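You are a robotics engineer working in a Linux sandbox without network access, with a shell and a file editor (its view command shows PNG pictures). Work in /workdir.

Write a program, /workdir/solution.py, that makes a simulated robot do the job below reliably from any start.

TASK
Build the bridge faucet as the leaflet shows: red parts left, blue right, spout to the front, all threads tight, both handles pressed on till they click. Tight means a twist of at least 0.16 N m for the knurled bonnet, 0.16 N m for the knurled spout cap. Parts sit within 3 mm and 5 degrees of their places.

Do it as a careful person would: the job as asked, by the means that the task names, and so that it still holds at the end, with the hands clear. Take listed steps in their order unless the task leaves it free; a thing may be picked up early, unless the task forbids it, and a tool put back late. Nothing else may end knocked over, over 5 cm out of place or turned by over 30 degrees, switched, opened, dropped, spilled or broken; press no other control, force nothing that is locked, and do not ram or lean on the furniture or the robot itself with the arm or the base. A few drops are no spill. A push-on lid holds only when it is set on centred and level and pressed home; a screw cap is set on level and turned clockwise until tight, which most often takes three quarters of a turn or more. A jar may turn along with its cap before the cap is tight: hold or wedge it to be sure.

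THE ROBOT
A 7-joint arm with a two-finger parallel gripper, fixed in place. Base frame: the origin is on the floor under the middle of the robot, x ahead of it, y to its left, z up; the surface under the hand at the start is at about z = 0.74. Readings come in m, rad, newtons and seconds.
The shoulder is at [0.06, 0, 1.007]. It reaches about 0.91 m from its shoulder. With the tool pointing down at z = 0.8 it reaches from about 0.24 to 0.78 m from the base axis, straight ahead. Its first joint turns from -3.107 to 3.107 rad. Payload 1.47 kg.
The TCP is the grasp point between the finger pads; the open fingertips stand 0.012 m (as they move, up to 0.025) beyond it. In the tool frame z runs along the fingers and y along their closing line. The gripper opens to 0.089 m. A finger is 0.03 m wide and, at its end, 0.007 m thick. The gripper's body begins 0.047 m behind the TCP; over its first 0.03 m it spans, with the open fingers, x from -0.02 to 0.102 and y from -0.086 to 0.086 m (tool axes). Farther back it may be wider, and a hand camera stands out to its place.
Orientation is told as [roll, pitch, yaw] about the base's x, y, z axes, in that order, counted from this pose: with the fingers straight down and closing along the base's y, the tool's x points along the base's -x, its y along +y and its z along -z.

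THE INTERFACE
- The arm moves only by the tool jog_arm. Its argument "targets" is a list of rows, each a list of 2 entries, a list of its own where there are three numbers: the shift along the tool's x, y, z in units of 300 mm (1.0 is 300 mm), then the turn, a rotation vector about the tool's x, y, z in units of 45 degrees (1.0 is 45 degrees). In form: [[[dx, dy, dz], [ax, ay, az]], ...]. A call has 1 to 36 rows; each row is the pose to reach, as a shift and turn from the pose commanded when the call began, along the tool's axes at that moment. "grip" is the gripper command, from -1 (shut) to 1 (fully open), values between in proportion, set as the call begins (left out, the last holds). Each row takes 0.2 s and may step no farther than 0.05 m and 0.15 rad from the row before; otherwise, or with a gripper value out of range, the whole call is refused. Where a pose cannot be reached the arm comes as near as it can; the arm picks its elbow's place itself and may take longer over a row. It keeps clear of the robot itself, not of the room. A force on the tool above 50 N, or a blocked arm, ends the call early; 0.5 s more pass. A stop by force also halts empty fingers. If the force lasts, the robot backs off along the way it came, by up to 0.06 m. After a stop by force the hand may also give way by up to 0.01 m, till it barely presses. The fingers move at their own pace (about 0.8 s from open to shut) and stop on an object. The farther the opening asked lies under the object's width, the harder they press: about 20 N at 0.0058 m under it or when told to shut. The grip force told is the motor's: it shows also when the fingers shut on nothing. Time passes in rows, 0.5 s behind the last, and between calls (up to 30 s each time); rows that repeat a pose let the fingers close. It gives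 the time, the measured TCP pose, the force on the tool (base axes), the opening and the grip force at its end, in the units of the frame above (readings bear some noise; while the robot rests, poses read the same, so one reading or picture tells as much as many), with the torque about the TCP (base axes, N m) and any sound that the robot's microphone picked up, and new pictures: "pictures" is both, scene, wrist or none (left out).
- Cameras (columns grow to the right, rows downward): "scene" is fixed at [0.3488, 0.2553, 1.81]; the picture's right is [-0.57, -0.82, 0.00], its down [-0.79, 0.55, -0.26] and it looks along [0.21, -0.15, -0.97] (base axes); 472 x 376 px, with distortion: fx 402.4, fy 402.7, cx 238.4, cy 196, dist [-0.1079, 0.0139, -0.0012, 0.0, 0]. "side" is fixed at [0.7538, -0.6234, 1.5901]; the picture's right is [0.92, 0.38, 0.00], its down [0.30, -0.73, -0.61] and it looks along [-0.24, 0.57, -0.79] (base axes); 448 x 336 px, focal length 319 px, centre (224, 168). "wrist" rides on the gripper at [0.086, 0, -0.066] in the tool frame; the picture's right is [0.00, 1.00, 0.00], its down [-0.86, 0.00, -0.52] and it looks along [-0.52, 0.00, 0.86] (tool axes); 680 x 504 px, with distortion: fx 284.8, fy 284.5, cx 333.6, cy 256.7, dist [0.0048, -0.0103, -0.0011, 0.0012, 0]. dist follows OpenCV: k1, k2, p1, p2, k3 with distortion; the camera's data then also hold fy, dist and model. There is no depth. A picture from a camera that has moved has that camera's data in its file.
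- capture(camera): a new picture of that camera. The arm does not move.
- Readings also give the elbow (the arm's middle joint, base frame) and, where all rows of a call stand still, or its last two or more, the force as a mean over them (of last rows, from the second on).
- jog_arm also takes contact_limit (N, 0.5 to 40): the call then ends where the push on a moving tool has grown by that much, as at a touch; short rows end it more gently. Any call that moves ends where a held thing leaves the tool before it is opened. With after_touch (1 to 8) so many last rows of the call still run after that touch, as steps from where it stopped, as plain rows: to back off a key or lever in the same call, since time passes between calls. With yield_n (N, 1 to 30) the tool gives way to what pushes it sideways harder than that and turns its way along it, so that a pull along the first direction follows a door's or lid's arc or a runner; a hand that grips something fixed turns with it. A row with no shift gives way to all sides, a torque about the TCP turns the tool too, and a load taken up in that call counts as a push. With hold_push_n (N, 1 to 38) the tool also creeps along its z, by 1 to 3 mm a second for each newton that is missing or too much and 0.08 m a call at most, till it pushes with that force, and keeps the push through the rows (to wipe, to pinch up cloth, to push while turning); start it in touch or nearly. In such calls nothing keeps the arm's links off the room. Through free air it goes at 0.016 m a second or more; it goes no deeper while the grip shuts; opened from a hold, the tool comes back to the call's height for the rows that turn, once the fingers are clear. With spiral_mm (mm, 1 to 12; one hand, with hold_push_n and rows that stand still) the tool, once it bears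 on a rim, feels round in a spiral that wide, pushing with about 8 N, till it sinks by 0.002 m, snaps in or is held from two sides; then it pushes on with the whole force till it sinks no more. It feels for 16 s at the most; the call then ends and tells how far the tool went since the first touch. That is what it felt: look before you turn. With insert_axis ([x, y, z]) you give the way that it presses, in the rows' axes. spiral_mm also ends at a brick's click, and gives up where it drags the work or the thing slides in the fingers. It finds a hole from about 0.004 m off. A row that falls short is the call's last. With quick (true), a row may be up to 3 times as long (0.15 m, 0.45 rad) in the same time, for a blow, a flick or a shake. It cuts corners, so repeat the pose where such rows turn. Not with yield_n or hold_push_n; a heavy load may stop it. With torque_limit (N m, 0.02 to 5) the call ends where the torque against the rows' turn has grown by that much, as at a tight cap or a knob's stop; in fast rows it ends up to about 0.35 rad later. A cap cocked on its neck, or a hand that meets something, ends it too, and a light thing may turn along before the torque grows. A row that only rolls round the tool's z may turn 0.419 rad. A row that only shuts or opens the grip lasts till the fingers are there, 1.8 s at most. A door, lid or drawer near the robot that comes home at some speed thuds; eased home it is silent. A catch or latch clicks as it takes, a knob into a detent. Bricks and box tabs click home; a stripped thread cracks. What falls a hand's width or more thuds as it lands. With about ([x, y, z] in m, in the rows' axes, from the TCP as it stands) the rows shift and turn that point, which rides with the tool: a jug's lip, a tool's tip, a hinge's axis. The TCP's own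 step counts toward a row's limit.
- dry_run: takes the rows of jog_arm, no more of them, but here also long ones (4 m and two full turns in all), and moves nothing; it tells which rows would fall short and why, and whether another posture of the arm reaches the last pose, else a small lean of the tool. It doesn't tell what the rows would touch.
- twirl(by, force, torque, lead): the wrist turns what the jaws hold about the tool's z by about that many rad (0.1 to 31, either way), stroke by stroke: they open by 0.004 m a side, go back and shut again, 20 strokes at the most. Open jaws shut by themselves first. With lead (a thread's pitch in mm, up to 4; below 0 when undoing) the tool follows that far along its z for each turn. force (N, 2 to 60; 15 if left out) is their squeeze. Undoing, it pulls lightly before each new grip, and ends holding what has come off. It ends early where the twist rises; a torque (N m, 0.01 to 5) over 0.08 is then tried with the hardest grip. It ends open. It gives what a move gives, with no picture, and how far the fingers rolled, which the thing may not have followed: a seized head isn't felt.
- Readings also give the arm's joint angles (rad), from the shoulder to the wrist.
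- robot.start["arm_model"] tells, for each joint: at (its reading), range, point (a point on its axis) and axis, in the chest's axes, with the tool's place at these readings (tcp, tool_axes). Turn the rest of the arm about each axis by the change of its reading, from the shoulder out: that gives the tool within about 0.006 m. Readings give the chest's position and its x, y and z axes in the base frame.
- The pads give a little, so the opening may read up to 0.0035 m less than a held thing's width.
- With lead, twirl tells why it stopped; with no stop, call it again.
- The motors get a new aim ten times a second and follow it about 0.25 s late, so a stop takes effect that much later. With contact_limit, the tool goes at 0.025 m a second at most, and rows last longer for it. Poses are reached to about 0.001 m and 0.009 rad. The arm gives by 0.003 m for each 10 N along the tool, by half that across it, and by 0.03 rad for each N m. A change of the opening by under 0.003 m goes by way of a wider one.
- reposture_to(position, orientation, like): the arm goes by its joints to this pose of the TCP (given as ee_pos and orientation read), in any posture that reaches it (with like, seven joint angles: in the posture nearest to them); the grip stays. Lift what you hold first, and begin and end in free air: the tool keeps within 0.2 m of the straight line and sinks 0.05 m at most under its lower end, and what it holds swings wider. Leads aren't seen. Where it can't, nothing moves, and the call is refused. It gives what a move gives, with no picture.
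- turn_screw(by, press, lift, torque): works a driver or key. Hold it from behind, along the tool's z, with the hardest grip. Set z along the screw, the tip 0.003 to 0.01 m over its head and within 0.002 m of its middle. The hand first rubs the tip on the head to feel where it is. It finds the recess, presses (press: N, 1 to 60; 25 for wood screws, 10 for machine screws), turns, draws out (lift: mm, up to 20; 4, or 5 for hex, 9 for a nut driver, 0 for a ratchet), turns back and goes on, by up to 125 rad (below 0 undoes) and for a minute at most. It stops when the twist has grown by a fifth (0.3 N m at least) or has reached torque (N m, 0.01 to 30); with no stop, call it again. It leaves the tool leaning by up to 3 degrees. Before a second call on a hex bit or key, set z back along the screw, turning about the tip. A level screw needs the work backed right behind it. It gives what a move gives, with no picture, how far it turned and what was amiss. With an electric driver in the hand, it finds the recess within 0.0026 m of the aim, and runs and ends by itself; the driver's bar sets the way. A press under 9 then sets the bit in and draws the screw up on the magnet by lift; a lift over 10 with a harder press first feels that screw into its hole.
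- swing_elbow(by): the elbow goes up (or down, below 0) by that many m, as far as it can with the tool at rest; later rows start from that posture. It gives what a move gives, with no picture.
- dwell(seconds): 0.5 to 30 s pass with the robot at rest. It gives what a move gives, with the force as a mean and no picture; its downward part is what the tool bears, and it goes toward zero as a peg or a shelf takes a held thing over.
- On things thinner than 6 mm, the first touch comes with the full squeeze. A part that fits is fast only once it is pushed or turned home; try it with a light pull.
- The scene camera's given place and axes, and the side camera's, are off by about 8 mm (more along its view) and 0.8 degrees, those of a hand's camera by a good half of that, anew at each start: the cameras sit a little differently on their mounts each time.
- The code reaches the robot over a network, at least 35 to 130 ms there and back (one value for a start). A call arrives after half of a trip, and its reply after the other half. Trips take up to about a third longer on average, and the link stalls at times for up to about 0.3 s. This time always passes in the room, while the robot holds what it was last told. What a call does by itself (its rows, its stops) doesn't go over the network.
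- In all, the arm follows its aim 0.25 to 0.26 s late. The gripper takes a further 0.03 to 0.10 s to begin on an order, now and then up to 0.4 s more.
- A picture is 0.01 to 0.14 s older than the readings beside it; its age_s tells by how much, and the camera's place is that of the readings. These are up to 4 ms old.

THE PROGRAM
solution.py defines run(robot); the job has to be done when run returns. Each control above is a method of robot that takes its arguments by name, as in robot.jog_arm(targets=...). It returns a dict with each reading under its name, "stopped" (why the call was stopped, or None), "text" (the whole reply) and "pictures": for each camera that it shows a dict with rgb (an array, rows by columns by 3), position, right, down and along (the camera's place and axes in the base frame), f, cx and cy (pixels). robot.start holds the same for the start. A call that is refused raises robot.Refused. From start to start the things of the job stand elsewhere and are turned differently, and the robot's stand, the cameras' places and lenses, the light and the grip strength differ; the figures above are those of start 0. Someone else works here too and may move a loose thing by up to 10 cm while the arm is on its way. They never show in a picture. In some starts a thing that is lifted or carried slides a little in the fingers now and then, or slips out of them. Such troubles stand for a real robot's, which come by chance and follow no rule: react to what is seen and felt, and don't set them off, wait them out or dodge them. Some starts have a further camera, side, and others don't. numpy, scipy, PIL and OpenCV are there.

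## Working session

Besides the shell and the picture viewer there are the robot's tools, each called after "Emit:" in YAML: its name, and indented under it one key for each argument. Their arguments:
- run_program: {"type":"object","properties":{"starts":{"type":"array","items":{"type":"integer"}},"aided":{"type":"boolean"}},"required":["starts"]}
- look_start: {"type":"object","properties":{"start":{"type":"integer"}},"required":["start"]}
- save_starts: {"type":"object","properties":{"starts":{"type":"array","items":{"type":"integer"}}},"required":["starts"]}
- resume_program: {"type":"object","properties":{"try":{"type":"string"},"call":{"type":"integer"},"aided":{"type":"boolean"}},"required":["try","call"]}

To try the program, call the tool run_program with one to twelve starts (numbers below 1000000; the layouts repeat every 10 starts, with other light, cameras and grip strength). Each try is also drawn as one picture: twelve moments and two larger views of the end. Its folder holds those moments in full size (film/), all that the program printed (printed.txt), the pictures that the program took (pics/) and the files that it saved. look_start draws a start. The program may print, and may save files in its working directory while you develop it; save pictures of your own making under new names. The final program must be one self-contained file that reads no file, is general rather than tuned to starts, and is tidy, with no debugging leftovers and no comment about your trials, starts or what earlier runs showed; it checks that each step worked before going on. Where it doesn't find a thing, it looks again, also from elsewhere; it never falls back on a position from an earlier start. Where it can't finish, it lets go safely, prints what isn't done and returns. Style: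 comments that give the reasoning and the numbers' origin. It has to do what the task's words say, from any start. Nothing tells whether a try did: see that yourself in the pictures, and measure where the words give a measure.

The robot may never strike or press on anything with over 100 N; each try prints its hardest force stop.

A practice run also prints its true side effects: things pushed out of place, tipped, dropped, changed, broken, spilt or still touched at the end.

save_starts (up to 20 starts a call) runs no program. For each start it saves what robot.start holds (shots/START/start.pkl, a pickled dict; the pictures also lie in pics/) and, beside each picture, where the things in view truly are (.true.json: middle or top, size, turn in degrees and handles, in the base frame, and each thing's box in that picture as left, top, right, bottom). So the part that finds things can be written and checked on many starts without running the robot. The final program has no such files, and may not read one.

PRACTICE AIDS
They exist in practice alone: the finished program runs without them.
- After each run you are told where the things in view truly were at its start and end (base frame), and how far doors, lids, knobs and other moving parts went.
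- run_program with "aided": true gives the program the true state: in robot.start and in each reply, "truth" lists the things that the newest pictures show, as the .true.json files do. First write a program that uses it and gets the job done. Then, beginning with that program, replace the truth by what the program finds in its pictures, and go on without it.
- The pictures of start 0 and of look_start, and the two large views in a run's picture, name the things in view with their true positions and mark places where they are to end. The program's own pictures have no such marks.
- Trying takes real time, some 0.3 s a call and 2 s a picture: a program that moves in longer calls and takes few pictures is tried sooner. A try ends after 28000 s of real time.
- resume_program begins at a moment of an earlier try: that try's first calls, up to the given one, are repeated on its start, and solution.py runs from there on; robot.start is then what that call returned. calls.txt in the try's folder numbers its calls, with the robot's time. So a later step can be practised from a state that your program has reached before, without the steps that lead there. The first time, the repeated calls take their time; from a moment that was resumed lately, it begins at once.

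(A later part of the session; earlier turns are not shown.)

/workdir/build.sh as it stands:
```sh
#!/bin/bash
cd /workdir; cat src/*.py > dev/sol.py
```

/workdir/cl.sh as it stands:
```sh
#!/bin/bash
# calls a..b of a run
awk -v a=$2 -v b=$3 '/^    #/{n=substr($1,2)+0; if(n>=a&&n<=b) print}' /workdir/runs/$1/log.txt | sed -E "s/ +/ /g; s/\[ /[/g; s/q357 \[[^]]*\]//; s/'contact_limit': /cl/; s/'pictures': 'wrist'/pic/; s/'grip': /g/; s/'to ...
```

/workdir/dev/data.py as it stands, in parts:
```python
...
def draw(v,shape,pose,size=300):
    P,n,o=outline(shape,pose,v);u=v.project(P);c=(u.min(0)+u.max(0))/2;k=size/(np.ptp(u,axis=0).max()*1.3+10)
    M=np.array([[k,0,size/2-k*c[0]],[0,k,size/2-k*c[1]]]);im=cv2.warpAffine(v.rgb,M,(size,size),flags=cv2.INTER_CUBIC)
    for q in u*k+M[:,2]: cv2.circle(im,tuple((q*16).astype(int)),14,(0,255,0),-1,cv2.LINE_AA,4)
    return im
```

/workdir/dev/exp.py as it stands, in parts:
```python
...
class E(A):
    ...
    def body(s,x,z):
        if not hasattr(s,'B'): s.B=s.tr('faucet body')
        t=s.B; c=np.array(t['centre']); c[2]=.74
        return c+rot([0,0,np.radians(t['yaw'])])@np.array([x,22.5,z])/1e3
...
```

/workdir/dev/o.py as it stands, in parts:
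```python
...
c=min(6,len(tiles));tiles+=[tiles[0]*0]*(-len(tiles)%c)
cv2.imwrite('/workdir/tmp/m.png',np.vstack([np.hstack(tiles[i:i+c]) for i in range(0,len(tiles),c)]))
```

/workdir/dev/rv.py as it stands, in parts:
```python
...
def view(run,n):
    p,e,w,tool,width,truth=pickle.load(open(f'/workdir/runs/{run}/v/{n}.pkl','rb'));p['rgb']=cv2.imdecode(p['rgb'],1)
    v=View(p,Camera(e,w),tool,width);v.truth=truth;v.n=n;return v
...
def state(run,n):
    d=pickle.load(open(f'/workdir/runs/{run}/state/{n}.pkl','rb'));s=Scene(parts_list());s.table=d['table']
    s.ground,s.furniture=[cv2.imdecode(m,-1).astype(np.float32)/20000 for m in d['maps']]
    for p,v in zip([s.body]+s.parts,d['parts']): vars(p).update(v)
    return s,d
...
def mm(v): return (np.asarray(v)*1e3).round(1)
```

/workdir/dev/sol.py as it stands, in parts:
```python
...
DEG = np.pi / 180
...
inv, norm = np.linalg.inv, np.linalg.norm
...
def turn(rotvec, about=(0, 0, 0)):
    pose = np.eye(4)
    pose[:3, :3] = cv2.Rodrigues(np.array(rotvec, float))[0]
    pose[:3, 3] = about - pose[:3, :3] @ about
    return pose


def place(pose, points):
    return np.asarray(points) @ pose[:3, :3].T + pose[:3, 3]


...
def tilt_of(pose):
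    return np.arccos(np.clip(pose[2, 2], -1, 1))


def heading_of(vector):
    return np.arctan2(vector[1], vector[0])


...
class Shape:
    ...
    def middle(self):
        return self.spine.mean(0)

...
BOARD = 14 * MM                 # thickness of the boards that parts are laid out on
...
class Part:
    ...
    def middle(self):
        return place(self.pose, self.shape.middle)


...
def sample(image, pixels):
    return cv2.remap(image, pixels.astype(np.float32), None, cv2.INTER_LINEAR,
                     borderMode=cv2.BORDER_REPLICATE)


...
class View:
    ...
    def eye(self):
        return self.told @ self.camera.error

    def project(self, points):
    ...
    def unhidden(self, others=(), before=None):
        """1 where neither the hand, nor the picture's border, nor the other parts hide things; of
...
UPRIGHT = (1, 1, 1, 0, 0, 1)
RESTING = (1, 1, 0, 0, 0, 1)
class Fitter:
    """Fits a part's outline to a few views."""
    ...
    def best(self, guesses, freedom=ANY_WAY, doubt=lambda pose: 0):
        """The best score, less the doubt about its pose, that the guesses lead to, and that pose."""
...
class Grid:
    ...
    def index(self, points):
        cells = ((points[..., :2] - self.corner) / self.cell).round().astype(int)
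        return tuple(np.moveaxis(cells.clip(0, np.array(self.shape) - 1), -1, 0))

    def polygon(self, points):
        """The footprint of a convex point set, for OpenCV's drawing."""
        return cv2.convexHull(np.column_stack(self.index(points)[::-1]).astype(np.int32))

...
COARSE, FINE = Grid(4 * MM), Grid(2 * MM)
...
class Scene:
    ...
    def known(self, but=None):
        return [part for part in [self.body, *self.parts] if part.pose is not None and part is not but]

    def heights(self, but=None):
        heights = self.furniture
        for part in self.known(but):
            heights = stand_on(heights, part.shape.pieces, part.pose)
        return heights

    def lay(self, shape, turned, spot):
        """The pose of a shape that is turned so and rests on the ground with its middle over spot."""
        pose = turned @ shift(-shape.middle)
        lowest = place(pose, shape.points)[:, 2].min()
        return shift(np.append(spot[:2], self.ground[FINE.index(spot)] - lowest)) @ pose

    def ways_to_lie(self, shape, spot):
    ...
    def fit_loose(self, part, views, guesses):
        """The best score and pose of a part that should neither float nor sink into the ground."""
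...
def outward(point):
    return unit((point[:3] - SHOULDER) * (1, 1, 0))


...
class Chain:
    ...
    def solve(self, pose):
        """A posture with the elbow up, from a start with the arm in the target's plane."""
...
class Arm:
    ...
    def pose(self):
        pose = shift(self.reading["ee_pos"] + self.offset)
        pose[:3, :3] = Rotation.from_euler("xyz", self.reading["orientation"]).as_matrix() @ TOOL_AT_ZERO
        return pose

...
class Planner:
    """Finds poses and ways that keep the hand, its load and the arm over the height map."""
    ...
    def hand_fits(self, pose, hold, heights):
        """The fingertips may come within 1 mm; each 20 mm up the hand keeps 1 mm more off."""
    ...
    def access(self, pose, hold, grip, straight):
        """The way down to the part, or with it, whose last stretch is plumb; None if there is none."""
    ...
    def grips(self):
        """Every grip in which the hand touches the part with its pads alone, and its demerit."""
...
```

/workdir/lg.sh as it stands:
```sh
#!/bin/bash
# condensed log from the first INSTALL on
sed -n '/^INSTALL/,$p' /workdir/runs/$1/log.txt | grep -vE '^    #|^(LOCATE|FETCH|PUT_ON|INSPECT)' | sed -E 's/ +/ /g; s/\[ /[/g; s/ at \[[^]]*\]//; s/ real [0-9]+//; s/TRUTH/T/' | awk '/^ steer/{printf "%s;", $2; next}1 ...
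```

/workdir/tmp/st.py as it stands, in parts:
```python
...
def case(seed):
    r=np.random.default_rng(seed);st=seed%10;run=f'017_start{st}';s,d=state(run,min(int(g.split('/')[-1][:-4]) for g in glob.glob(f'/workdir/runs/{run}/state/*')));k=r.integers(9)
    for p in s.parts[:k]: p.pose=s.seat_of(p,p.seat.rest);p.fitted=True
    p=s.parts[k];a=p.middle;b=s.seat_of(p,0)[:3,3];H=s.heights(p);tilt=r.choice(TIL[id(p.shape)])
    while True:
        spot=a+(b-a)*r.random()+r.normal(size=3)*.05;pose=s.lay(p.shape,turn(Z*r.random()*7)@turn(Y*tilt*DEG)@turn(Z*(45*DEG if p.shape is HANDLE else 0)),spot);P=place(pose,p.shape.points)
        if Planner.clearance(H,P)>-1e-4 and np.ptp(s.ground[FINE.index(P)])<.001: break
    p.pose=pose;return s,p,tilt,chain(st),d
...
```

```bash
cd /workdir && ./lg.sh 017_start3 | head -150
```

```text
INSTALL #27 red cartridge
 loose red cartridge v[11, 12, 13] 0.84 tilt 0.0 T d[0.6 1.6 -0.6] tilt 0
 pick hold 0 slant 10 grip [2.6 0. 66.6] tooltilt 10 then None
4; held v15 0.93 tilt 0.3 T d[0.5 1.1 0. ] tilt 0 moved [0. -0.1 -0.2] 0.0
 held v16 0.93 tilt 0.3 T d[-0. 1.7 -0. ] tilt 0 moved [-0.3 -0. -0.4] -0.2 seat [0.5 -2. 152.6]
4; fixed red cartridge v[17, 18, 19] 0.88 tilt 0.6 T d[0.4 1. -0.9] tilt 0 seat [0.7 0.5 96.7]
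INSTALL #67 blue cartridge
 loose blue cartridge v[20, 21, 22] 0.93 tilt 0.0 T d[-0.1 1.9 -0.6] tilt 0
 pick hold 0 slant 0 grip [-0. 0. 66.8] tooltilt 0 then None
1; held v24 0.81 tilt 0.4 T d[-0.4 1.4 -0.8] tilt 0 moved [-0.1 -0.1 -0.2] -0.1
 held v25 0.85 tilt 0.3 T d[0.2 1. -0.6] tilt 0 moved [-0.1 -0. -0.1] -0.1 seat [-0.7 -0.3 151. ]
0; fixed blue cartridge v[26, 27, 28] 0.88 tilt 0.4 T d[1. 1.5 -1.1] tilt 0 seat [0.1 0.8 96.5]
INSTALL #103 left bonnet
 loose left bonnet v[29, 30, 31] 1.17 tilt 0.0 T d[0.6 1.8 -0.6] tilt 0
 pick hold 0 slant 10 grip [-3. 0. 27.7] tooltilt 10 then None
4; held v33 0.64 tilt 5.9 T d[0.6 1.4 0.4] tilt 0 moved [1.6 -0. -1.2] 5.9
 held v34 0.47 tilt 0.1 T d[-0.3 1.2 -0.4] tilt 6 moved [0. -0.1 0.5] -0.1 seat [0.1 -0.1 192.2]
1; fixed left bonnet v[35, 36, 37] 0.79 tilt 1.0 T d[-1.1 1.3 -2.6] tilt 0 seat [-0.1 -1.1 110. ]
SCREW #146 left bonnet
2;1;0;0;0;3;0; fixed left bonnet v[38, 39, 40] 0.72 tilt 0.6 T d[0.3 1.4 -0.6] tilt 0 seat [-0.1 -0.6 107. ]
INSTALL #207 right bonnet
 loose right bonnet v[41, 42, 43] 1.11 tilt 0.0 T d[-0.4 1.6 -0.6] tilt 0
 pick hold 0 slant 0 grip [-0. 0. 28.] tooltilt 0 then None
0; held v45 0.49 tilt 0.2 T d[-0.1 1.3 -0. ] tilt 0 moved [-0.1 0. -0.9] 0.1
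 held v46 0.31 tilt 0.4 T d[0.4 1.2 -0.6] tilt 0 moved [-0.1 -0. -1. ] 0.1 seat [-0.9 0.1 192. ]
14; fixed right bonnet v[47, 48, 49] 0.80 tilt 0.8 T d[-0.4 1.7 -2.7] tilt 0 seat [-0.5 -1. 109.8]
SCREW #256 right bonnet
0;2;0;4;3;5;1; fixed right bonnet v[50, 51, 52] 0.75 tilt 0.8 T d[0.2 1.6 -0.7] tilt 0 seat [-0.3 -0.4 106.9]
INSTALL #323 collar
 loose collar v[53, 54, 55] 1.08 tilt 0.0 T d[0. 1.6 -0.6] tilt 0
 pick hold 0 slant 0 grip [-0. 0. 27.3] tooltilt 0 then None
4; held v57 0.23 tilt 0.1 T d[-0. 1.7 -0.8] tilt 0 moved [-0. -0.1 0. ] -0.1
 held v58 0.26 tilt 0.2 T d[0.3 1.3 -1. ] tilt 0 moved [-0. -0. -0.] -0.1 seat [-0.6 -1.3 197.6]
12; fixed collar v[59, 60, 61] 0.68 tilt 0.2 T d[0.3 1.2 -0. ] tilt 0 seat [0.6 -0.3 112.6]
INSTALL #375 spout
 loose spout v[62, 63, 64] 1.11 tilt 1.9 T d[0.3 2.2 -1.5] tilt 2 dyaw 0.2
 pick hold 0 slant 0 grip [-0. -65. 91.] tooltilt 2 then None
1; held v66 0.25 tilt 2.2 T d[0.3 2. -1.1] tilt 3 dyaw -0.4 moved [0.8 0.3 -0.7] 0.6
 held v67 0.21 tilt 0.4 T d[0.4 2. -1.8] tilt 0 dyaw 0.6 moved [-0.4 -0.3 0.3] -0.3 seat [-0.7 0.5 202.9] spin 0.4
4; held v68 0.23 tilt 0.7 T d[0.5 2. -1.8] tilt 0 dyaw 0.7 moved [-0.7 -0.3 0.7] -0.5 seat [-1.1 -0.8 160.6] spin 0.5
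 held v69 0.23 tilt 1.3 T d[0.7 1.9 -1.2] tilt 0 dyaw 0.6 moved [-0.8 -0.2 0.6] -0.6 seat [0.3 -1.4 156.4] spin 0.4
 held v70 0.24 tilt 1.8 T d[-0. 1.8 -1.3] tilt 0 dyaw -0.2 moved [-1.1 -0.1 0.8] -0.8 seat [0.2 -1.8 154.8] spin 0.6
 held v71 0.24 tilt 0.5 T d[0.1 1.4 -1.6] tilt 1 dyaw -0.2 moved [-0.3 0.1 0.3] -0.2 seat [-0.1 -1. 151. ] spin -0.4
 held v72 0.23 tilt 0.8 T d[-0.3 1.3 -3.8] tilt 0 dyaw -0.2 moved [-1.2 0. 3.7] -0.8 seat [0.1 -0.7 145.5] spin -0.4
 held v73 0.23 tilt 0.3 T d[-0.6 1.6 -4.7] tilt 0 dyaw 0.3 moved [-0.2 0. 0.1] -0.1 seat [0. -0.6 139.1] spin 0.1
 held v74 0.21 tilt 0.8 T d[-0.6 1.9 -4.4] tilt 0 dyaw 0.1 moved [-0.9 0.3 0.6] -0.6 seat [-0.1 -1.1 130.8] spin -0.1
 held v75 0.21 tilt 0.6 T d[-0.5 1.3 -4.4] tilt 0 dyaw -0.0 moved [-0.3 0.2 0.2] -0.2 seat [0.6 -0.9 128. ] spin -0.2
 held v76 0.20 tilt 0.3 T d[-0.2 1.4 -4.8] tilt 0 dyaw -0.1 moved [-0. 0.4 -0. ] -0.0 seat [0.8 -0.2 128. ] spin -0.3
 held v77 0.21 tilt 0.7 T d[-0.3 1.7 -4.4] tilt 0 dyaw -0.2 moved [-0.4 0.1 0.2] -0.2 seat [0.7 -0.7 131.9] spin -0.4
 held v78 0.20 tilt 0.3 T d[-0.4 1.8 -4.5] tilt 0 dyaw -0.7 moved [-0.3 0. 0.2] -0.2 seat [0.6 0.1 127.8] spin 0.1
 held v79 0.21 tilt 0.1 T d[-0.3 2. -3.8] tilt 0 dyaw -0.7 moved [-0.2 -0.1 0.1] -0.2 seat [-0.4 0. 124.2] spin 0.1
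 fixed spout v[80, 81, 82] 0.87 tilt 1.9 T d[0.2 1.5 -3.4] tilt 2 dyaw -0.6 seat [-0.1 0.5 125.8] spin 0.2
INSTALL #436 spout cap
 loose spout cap v[83, 84, 85] 0.83 tilt 0.0 T d[0.4 1.8 -0.6] tilt 0
 pick hold 0 slant 0 grip [-0. 0. 27.7] tooltilt 0 then None
1; held v87 0.51 tilt 0.1 T d[0.7 1.7 0.1] tilt 0 moved [-0.1 -0. -0.5] 0.0
 held v88 0.41 tilt 0.5 T d[0.9 1. -0.4] tilt 1 moved [-0.1 -0.1 -0.4] -0.0 seat [-0.4 -0.7 222.2]
2; fixed spout cap v[89, 90, 91] 0.73 tilt 0.5 T d[0.5 0.9 -2.4] tilt 0 seat [-0.1 0.1 169.2]
SCREW #476 spout cap
0;1;2;1;0;1;0;3;0; fixed spout cap v[92, 93, 94] 0.78 tilt 0.4 T d[0.1 1.3 -2.8] tilt 0 seat [-0.6 -0.6 164.8]
INSTALL #555 red handle
 loose red handle v[95, 96, 97] 0.99 tilt 0.0 T d[-0.1 1.3 -0.6] tilt 0 dyaw -0.1
 pick hold 0 slant 10 grip [1.8 0. 30.8] tooltilt 10 then None
3; held v99 0.84 tilt 0.4 T d[-1.1 0.7 -1.3] tilt 2 dyaw -0.1 moved [0. -0.1 1. ] -0.1
 held v100 0.72 tilt 0.2 T d[-0.7 1.6 -1.8] tilt 1 dyaw -0.1 moved [-0. -0.1 0.7] -0.2 seat [-0.4 -1.4 191.8] spin -0.4
3; fixed red handle v[101, 102, 103] 0.97 tilt 0.6 T d[0.6 1.5 -0.6] tilt 0 dyaw 0.2 seat [-0.3 -0.3 153. ] spin -0.0
INSTALL #594 blue handle
 loose blue handle v[104, 105, 106] 0.96 tilt 0.0 T d[-0.4 1.6 -0.6] tilt 0 dyaw -0.1
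 pick hold 0 slant 0 grip [-0. 0. 30.9] tooltilt 0 then None
1; held v108 0.77 tilt 0.5 T d[-0.2 1.4 -0.9] tilt 1 dyaw 0.7 moved [-0.1 -0. 0.1] -0.2
 held v109 0.79 tilt 0.2 T d[0.1 1. -0.7] tilt 0 dyaw 0.1 moved [-0. -0.1 -0.1] -0.1 seat [-0.5 0.7 192.9] spin -0.1
5; fixed blue handle v[110, 111, 112] 0.94 tilt 0.3 T d[0.2 1.4 -0.6] tilt 0 dyaw -0.3 seat [0. -0.1 153. ] spin -0.5
```

View /workdir/runs/017_start3/film.png

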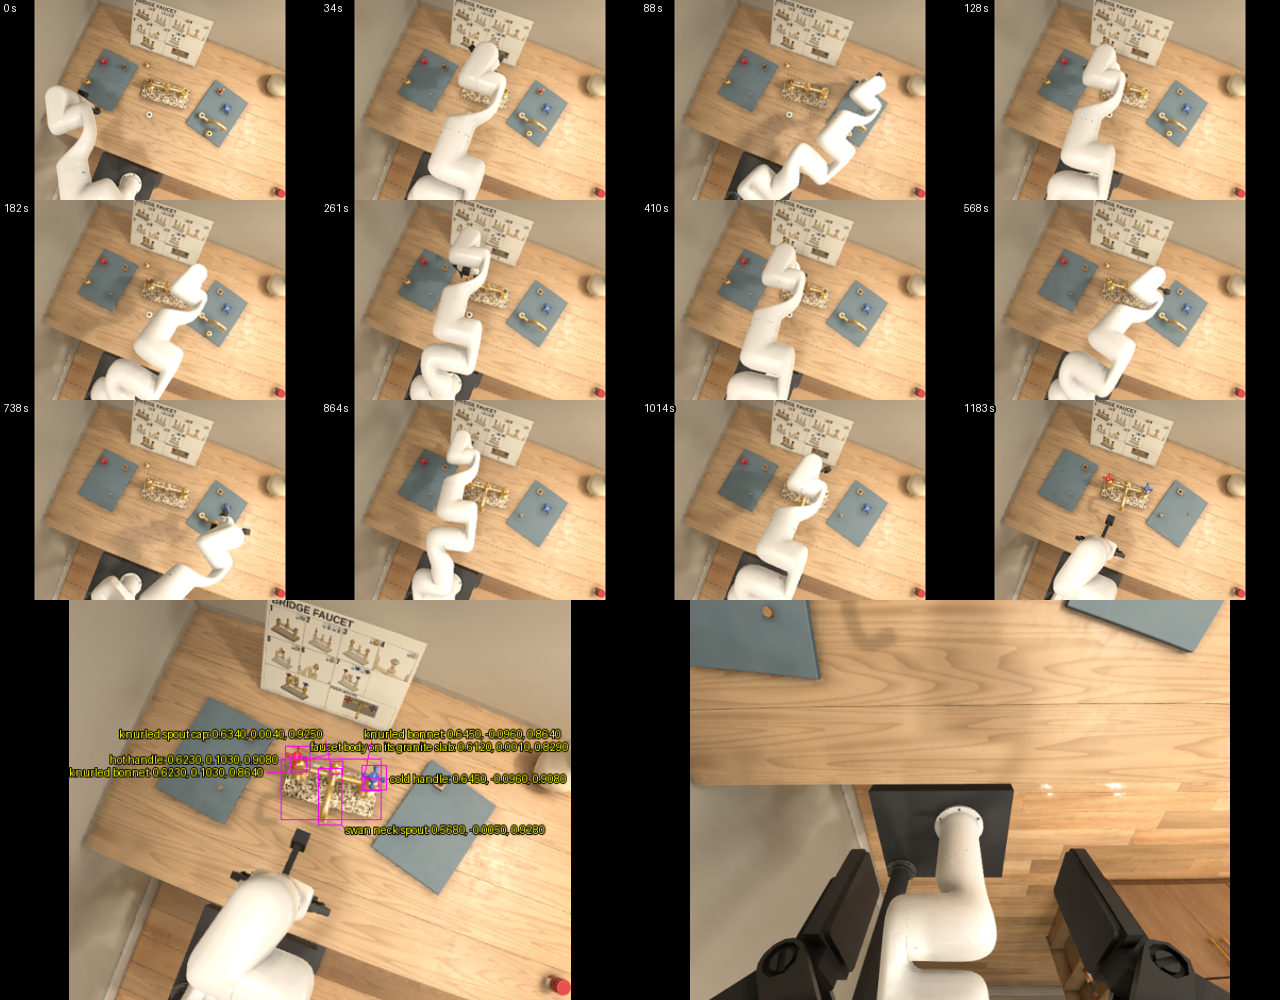

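```bash
cd /workdir && cat runs/017_start3/printed.txt | head -40; ls runs/017_start3/film; tail -3 runs/017_start3/calls.txt | cut -c1-200; ./cl.sh 017_start3 190 206
```

```text
00_0s.png
01_34s.png
02_88s.png
03_128s.png
04_182s.png
05_261s.png
06_410s.png
07_568s.png
08_738s.png
09_864s.png
10_1014s.png
11_1183s.png
637 1178.9 s jog_arm
638 1181.2 s reposture_to
639 1182.9 s reposture_to
 #190 389.8 jog_1 [622.9 104.3 135.2] F [1.2 0.2 0.1] [0.04 -0.01 0.21] w 0.0402 25.9  
 #191 390.6 jog_1 [622.9 104.3 135.2] F [0.4 -0.2 0.3] [0.02 0.02 0.28] w 0.0402 25.6  
 #192 391.4 jog_1 [622.9 104.3 135.2] F [0.2 -0.6 0.6] [-0.02 0.0 0.27] w 0.0402 25.5  
 #193 392.1 jog_1 [622.9 104.3 135.1] F [0.3 -0.4 -0.2] [-0.02 0.03 0.24] w 0.0402 25.8  
 #194 392.9 jog_1 [622.9 104.3 135.1] F [0.5 -0.5 0.7] [0.01 0.04 0.28] w 0.0402 25.5  
 #195 393.7 jog_1 [622.9 104.3 135.1] F [2.6 0.2 0.1] [0.02 -0.04 0.29] w 0.0402 25.2  
 #196 394.4 jog_1 [622.9 104.3 135.1] F [2.97 0.29 -0.59] [0.01 -0.06 0.26] w 0.0402 25.8  
 #197 395.4 jog_1 {g0.24} [622.4 104.2 135. ] F [0.66 0.14 -0.1] [0.03 0.02 0.02] w 0.0545 0.1  
 #198 398.3 jog_11 [624.8 103.1 135.5] F [0.2 0.8 -0.1] [-0.02 0.0 0.03] w 0.0545 0.0  
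 #199 402.5 jog_18 {cl8} [624. 104.8 220.2] F [-0.1 -1.4 0.7] [0.0 -0.04 0.02] w 0.0545 0.1  
 #200 403.7 jog_1 {g1} [623.9 104.5 220.1] F [-0.01 -0.31 -0.08] [-0.04 -0.02 -0.03] w 0.0884 0.0  
 #201 405.2 repo0 [603.1 97.3 243.4] F [0.0 0.3 0.0] [-0.02 -0.02 0.01] w 0.0884 0.2  
 #202 405.9 jog_1 {pic} [603.1 97.2 243.4] F [0.13 -0.08 0.0] [0.0 0.04 0.02] w 0.0884 0.0  
 #203 409.0 repo0 [617.4 96.2 244.8] F [-0.3 -0.2 -0.6] [0.0 0.0 0.0] w 0.0884 0.1  
 #204 409.8 jog_1 {pic} [617.4 96.2 244.9] F [-0.08 0.34 -0.07] [-0.01 -0.02 0.0] w 0.0884 0.1  
 #205 411.5 repo0 [598.9 98.3 235.6] F [0.6 0.1 -0.2] [0.01 -0.03 -0.05] w 0.0884 0.0  
 #206 413.2 repo0 [559. 100.1 226.9] F [0.5 0.2 -0.1] [-0.01 0.0 0.02] w 0.0884 0.1  
```

```bash
cd /workdir && ./build.sh && cat > tmp/why.py <<'EOF'
import sys; sys.path.insert(0,'/workdir/tmp')
from st import *
for seed in map(int,sys.argv[1:]):
    s,p,tilt,ch,d=case(seed);pl=Planner(s,ch,p);pose=p.pose
    if not p.shape.period:
        level=np.cross(Z,pose[:3,2]+.001*outward(p.middle));pose=pose@turn(Z*(heading_of(level@pose[:3,:3])-np.pi/2))
    c=collections.Counter();sl=set()
    for hold,grip,dm in pl.grips():
        for tool in (pose@spin@grip for spin in p.shape.spins):
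            if tilt_of(-tool)<70*DEG and abs(tool[2,1])<.55:
                c['tilt']+=1
                if pl.hand_fits(tool,hold,pl.tight):
                    c['fits']+=1
                    if c['fits']%3==0 or c['fits']<30:
                        if ch.solve(tool) is not None:
                            c['ik']+=1
                            if pl.access(tool,hold,grip,.02): c['acc']+=1;sl.add(round(tilt_of(-grip)/DEG))
    rel=inv(s.body.pose)@p.pose
    print(seed,p.name,tilt,'at',mm(p.middle[:2]),'rel',mm(place(rel,p.shape.middle)),'axis',rel[:3,2].round(2),dict(c),sorted(sl))
EOF
python3 tmp/why.py 14 30 34 35 77 79 81 94 107 155 207 212 214 219 231 5 100 175 181 217 154
```

```text
14 blue cartridge 90 at [744.1 182. ] rel [-342.   101.8   22.5] axis [ 0.37 -0.93  0.  ] {'tilt': 660} []
30 red cartridge 90 at [ 672.9 -176.1] rel [-210.5  128.9    8.5] axis [-0.74 -0.67  0.  ] {'tilt': 660} []
34 red cartridge 90 at [791.1 -84.6] rel [-73.9 139.8   8.5] axis [0.72 0.7  0.  ] {'tilt': 660} []
35 red cartridge 90 at [ 664.5 -228.7] rel [-17.5 122.5  22.5] axis [-0.91 -0.41  0.  ] {'tilt': 660} []
77 red cartridge 90 at [718.9 -77.2] rel [ -6.3 136.8   8.5] axis [0.37 0.93 0.  ] {'tilt': 660} []
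79 red cartridge 90 at [ 779.8 -418.8] rel [-343.1  151.     8.5] axis [-0.22 -0.98  0.  ] {'tilt': 660, 'fits': 26} []
81 red cartridge 90 at [ 615.7 -184. ] rel [ 136.8 -124.9    8.5] axis [0.98 0.18 0.  ] {'tilt': 660, 'fits': 2} []
94 red cartridge 90 at [ 710.  -283.1] rel [121.8  52.1   8.5] axis [ 0.95 -0.33  0.  ] {'tilt': 660} []
107 red cartridge 90 at [676.4  -0.2] rel [-46.5  58.6   8.5] axis [-0.9   0.43  0.  ] {'tilt': 660} []
155 blue cartridge 90 at [714.9 262.2] rel [ -95.1 -364.9   22.5] axis [ 0.94 -0.33  0.  ] {'tilt': 660} []
207 red cartridge 90 at [ 685.1 -125.2] rel [ 52.4 135.6   8.5] axis [ 0.72 -0.69  0.  ] {'tilt': 660} []
212 red cartridge 90 at [ 564.3 -259. ] rel [-118.9   57.7    8.5] axis [-1.    0.09  0.  ] {'tilt': 660} []
214 red cartridge 90 at [ 757.6 -282.7] rel [122.9  99.7   8.5] axis [0.51 0.86 0.  ] {'tilt': 660} []
219 blue cartridge 90 at [669.8 278.8] rel [  15.1 -457.6   22.5] axis [-0.98  0.19  0.  ] {'tilt': 660} []
231 blue cartridge 90 at [610.9   9. ] rel [121.9  67.6   8.5] axis [-0.99  0.11  0.  ] {'tilt': 660} []
5 spout cap 114 at [665.7 141.8] rel [ -39.3 -247.3   14.1] axis [-0.83  0.38 -0.41] {'tilt': 660} []
100 spout cap 114 at [601.4 239. ] rel [167.4 -57.3  14.1] axis [-0.36  0.84 -0.41] {'tilt': 660} []
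175 spout cap 114 at [697.3 -64.8] rel [-59.3 -39.3  36.1] axis [-0.2   0.89 -0.41] {'tilt': 660} []
181 spout cap 114 at [431.4 -83.9] rel [-52.5 -34.6  36.1] axis [-0.69 -0.6  -0.41] {'tilt': 660} []
217 spout cap 114 at [589.6  76.2] rel [-61.5 -56.1  36.1] axis [-0.55  0.73 -0.41] {'tilt': 660} []
154 left bonnet 90 at [ 755.2 -246.6] rel [86.8 98.5 20. ] axis [ 0.99 -0.16  0.  ] {'tilt': 780, 'fits': 20} []
```

```bash
cd /workdir && cat > tmp/hm.py <<'EOF'
import sys; sys.path.insert(0,'/workdir/tmp')
from st import *
T=[]
for seed in map(int,sys.argv[1:]):
    s,p,tilt,ch,d=case(seed);H=s.heights(p)-s.table
    im=cv2.applyColorMap((np.sqrt(H.clip(0,.25)/.25)*255).astype(np.uint8),cv2.COLORMAP_VIRIDIS)
    for pc in p.shape.pieces: cv2.fillConvexPoly(im,FINE.polygon(place(p.pose,pc)),(0,0,255))
    i,j=FINE.index(p.middle);im=cv2.copyMakeBorder(im,100,100,100,100,0)[i+20:i+180,j+20:j+180][::-1,::-1]
    im=cv2.resize(im,(240,240),interpolation=0);cv2.putText(im,str(seed),(3,15),0,.5,(255,255,255));T.append(im)
c=6;T+=[T[0]*0]*(-len(T)%c)
cv2.imwrite('/workdir/tmp/m.png',np.vstack([np.hstack(T[i:i+c]) for i in range(0,len(T),c)]))
EOF
python3 tmp/hm.py 14 30 34 35 77 79 81 94 107 155 207 212 214 219 231 5 100 175
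```

```text
(no output)
```

View /workdir/tmp/m.png

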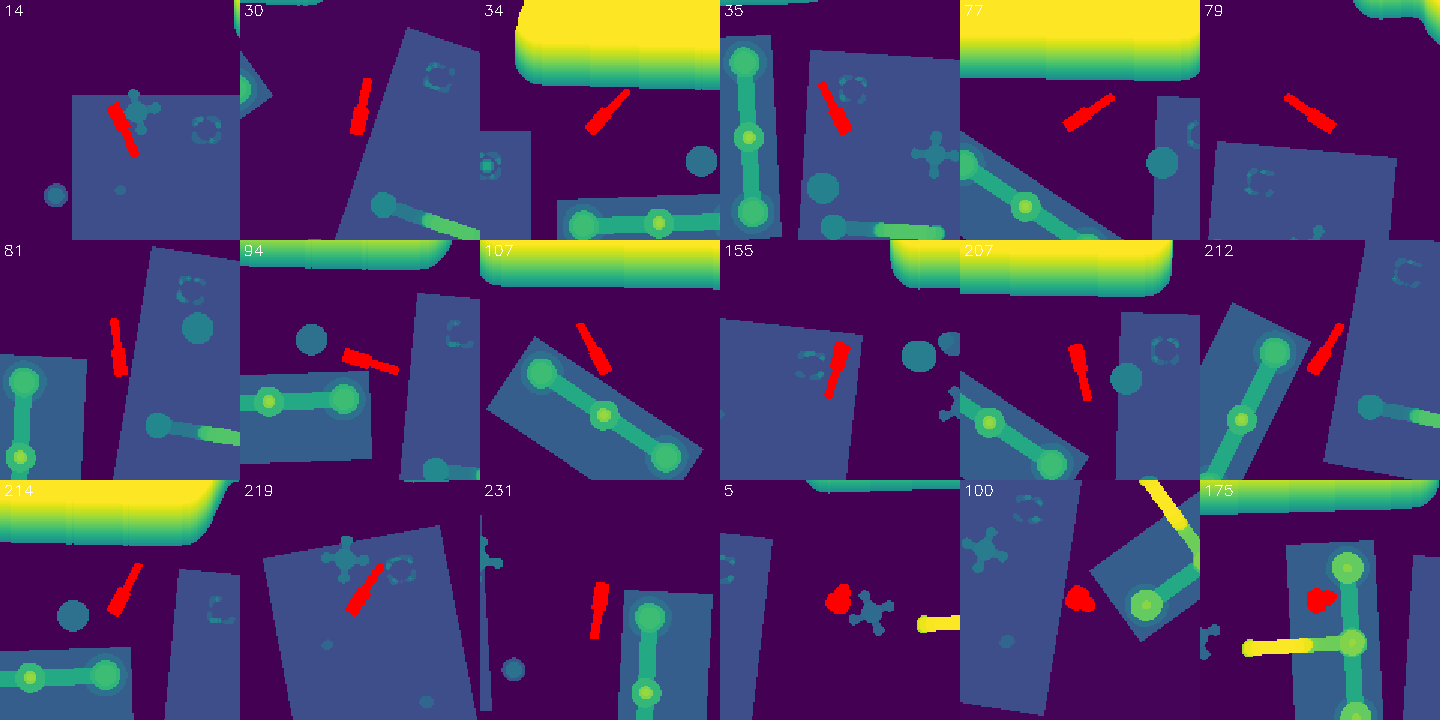

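```bash
cd /workdir && cat > tmp/gm.py <<'EOF'
import sys,glob; sys.path.insert(0,'/workdir/dev')
from rv import *
T=[]
for run in sys.argv[1:]:
    s,d=state(run,min(int(g.split('/')[-1][:-4]) for g in glob.glob(f'/workdir/runs/{run}/state/*')))
    V=[view(run,n) for n in range(1,7)]
    P=np.dstack([FINE.xy,np.full(FINE.shape,s.table+BOARD)]);acc=0;w=0
    for v in V:
        u=v.project(P);m=sample(v.unhidden(),u)[...,None]/norm(P-v.eye[:3,3],axis=2)[...,None]**6;acc=acc+sample(v.rgb,u)*m;w=w+m
    im=(acc/(w+1e-9)).astype(np.uint8)[...,::-1].copy()
    H=s.heights();e=cv2.morphologyEx(np.minimum(H,s.table+.05),cv2.MORPH_GRADIENT,np.ones((2,2)))>.004;im[e]=(0,0,255)
    T.append(im[60:460,125:825][::-1,::-1])
c=2;T+=[T[0]*0]*(-len(T)%c)
cv2.imwrite('/workdir/tmp/m.png',np.vstack([np.hstack(T[i:i+c]) for i in range(0,len(T),c)]))
EOF
python3 tmp/gm.py 017_start8 017_start0 017_start1 017_start5; ./lg.sh 017_start8 | grep -A8 'INSTALL.*collar'; ./lg.sh 017_start0 | head -30
```

```text
INSTALL #315 collar
 loose collar v[55, 56, 57] 0.67 tilt 20.1 T d[0.2 -3.2 3.3] tilt 0
 pick hold 0 slant 50 grip [10.6 0. 28.6] tooltilt 30 then None
1; held v59 0.20 tilt 20.5 T d[0.5 -0.4 0.7] tilt 0 moved [-1.6 0.1 2.2] -0.2
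 held v60 0.21 tilt 0.1 T d[-0.2 -2.7 -0. ] tilt 20 moved [-2.3 -0. 1.9] -0.0 seat [0.5 1.6 197.1]
 held v61 0.21 tilt 0.3 T d[-0. -2.5 -0.2] tilt 20 moved [-2.3 0. 2.1] 0.1 seat [-1.1 -0.4 173.9]
 held v62 0.22 tilt 0.2 T d[-0.6 -2.6 -0.3] tilt 19 moved [-2.3 0. 2. ] 0.1 seat [0.2 -0.4 173.9]
 held v63 0.21 tilt 0.2 T d[-0.6 -2.1 -0.1] tilt 19 moved [-2.2 0. 2.1] 0.1 seat [0.4 -0.9 173. ]
 held v64 0.23 tilt 0.1 T d[0.2 -2.4 3.2] tilt 18 moved [-0.1 -0.1 -0.3] -0.2 seat [0. -0.2 177.4]
--
INSTALL #379 collar
 fixed collar v[72, 73, 74] 0.63 tilt 1.7 T d[-0.1 -2.2 2.5] tilt 0 seat [-0.2 -0.9 114.6]
 pick hold 0 slant 0 grip [-0. 0. 27.3] tooltilt 2 then None
1; held v76 0.37 tilt 1.5 T d[-0. -1.9 1.4] tilt 1 moved [0.3 0.1 1.4] 0.7 seat [-0.3 -0.7 198.5]
 held v77 0.31 tilt 0.2 T d[2.3 -1.3 1.7] tilt 1 moved [-0. 0.1 -0.5] 0.0 seat [0.1 -0.1 199.8]
2; held v78 0.30 tilt 0.3 T d[1.5 -1.6 1.5] tilt 1 moved [0. 0.1 -0.2] 0.2 seat [-0.6 -0.4 170.6]
3; held v79 0.30 tilt 0.7 T d[1.6 -1.1 1.8] tilt 1 moved [0. 0.1 -0.2] 0.3 seat [0.5 0.2 159.9]
 fixed collar v[80, 81, 82] 0.70 tilt 0.4 T d[0.6 -1.6 0.7] tilt 0 seat [-0.7 0.6 112.8]
INSTALL #429 spout
INSTALL #28 red cartridge
 loose red cartridge v[11, 12, 13] 0.95 tilt 0.0 T d[0.7 0.2 -0.2] tilt 0
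 pick hold 0 slant 10 grip [2.6 0. 66.6] tooltilt 10 then None
2; held v15 0.99 tilt 0.1 T d[1.4 0.8 -0.4] tilt 0 moved [0. 0.1 -0.2] 0.0
TROUBLE it slipped out of the fingers
RECOVER #46
INSTALL #47 red cartridge
 loose red cartridge v[16, 17, 18] 0.14 tilt 89.0 T d[-38.4 25.3 30.4] tilt 90
 loose red cartridge v[17, 18, 16] 0.97 tilt 91.8 T d[0.3 0.8 -0.9] tilt 90
 loose red cartridge v[19, 20, 21] 0.97 tilt 90.7 T d[0.5 1. -0.5] tilt 90
TROUBLE no way to grip it
RECOVER #68
INSTALL #69 red cartridge
 loose red cartridge v[22, 23, 24] 0.98 tilt 91.0 T d[0.3 0.9 -0.4] tilt 90
TROUBLE no way to grip it
```

View /workdir/tmp/m.png

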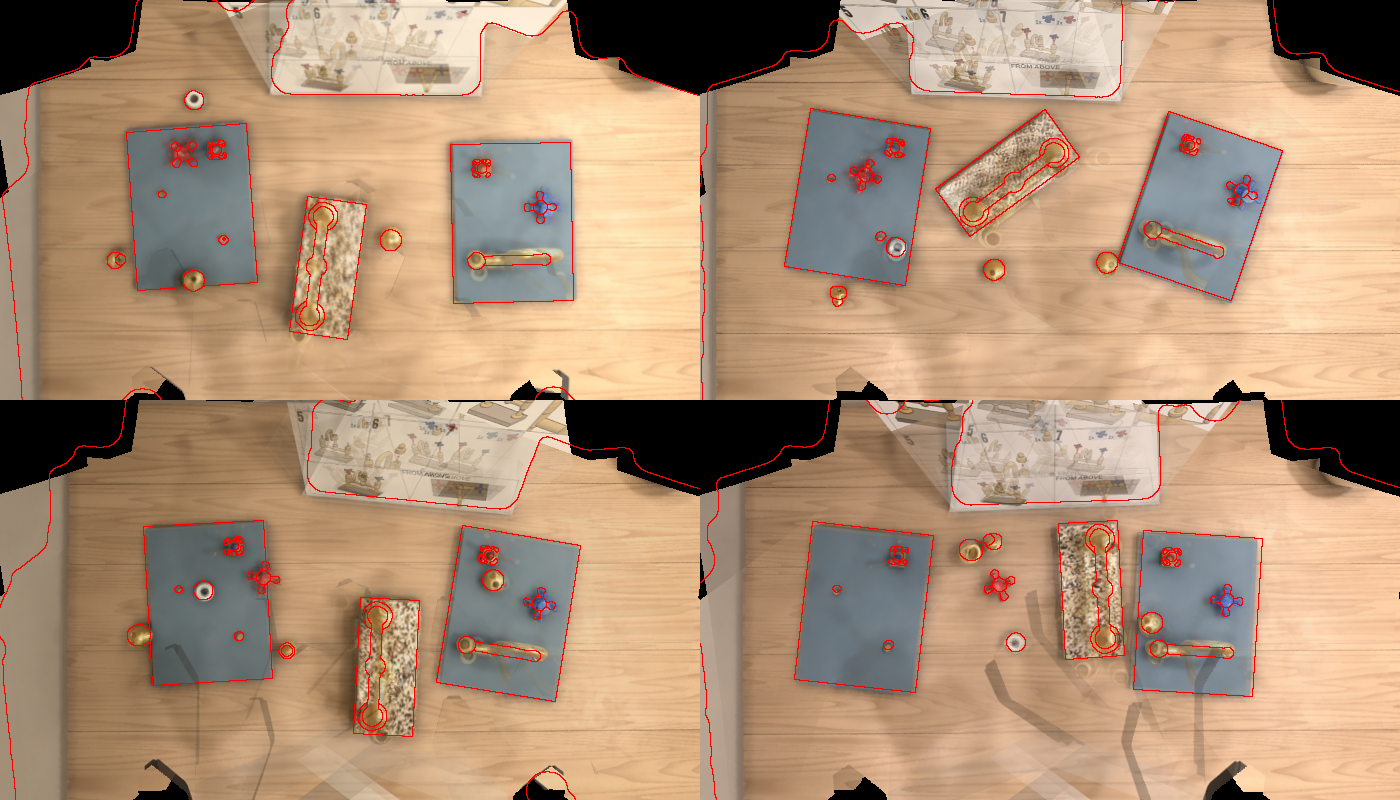

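```bash
cd /workdir && ls runs/017_start8/state && cat > tmp/c8.py <<'EOF'
import sys,glob; sys.path.insert(0,'/workdir/dev')
from rv import *
run='017_start8';s,d=state(run,315);p=s.parts[4];V=[view(run,n) for n in (55,56,57)]
print(mm(p.pose[:3,3]),tilt_of(p.pose)/DEG,[t for t in V[0].truth if 'collar' in t['name']], s.table)
f=Fitter(p,V,s.known(p));up=s.lay(p.shape,np.eye(4),p.middle)
sc,po=f.best([up],RESTING);print(sc,mm(po[:3,3]));sc2,po2=f.best([up],UPRIGHT);print(sc2,mm(po2[:3,3]));sc3,po3=s.fit_loose(p,V,[p.pose,*s.ways_to_lie(p.shape,p.middle)]);print(sc3,mm(po3[:3,3]),tilt_of(po3)/DEG)
cv2.imwrite('/workdir/tmp/m.png',np.vstack([np.hstack([draw(v,p.shape,q) for v in V]) for q in (po,po3)])[...,::-1])
EOF
python3 tmp/c8.py
```

```text
114.pkl
218.pkl
26.pkl
315.pkl
378.pkl
379.pkl
429.pkl
477.pkl
646.pkl
687.pkl
69.pkl
[817.2 309.4 739.8] 1.2074182697257333e-06 [{'name': 'porcelain collar', 'centre': [0.817, 0.311, 0.747], 'size': [0.036, 0.034, 0.014], 'yaw': -52.0, 'tilt': 0, 'foot_top_z': [0.74, 0.754]}, {'name': 'collar board', 'centre': [0.604, 0.318, 0.753], 'size': [0.24, 0.32, 0.026], 'yaw': -86.0, 'tilt': 0, 'foot_top_z': [0.74, 0.766]}] 0.7398413343650854
0.7963169492884544 [817.5 309.4 739.8]
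0.7709878699528057 [817.  309.3 740.4]
0.6722955440640151 [814.8 308.1 743.7] 20.197999189729664
```

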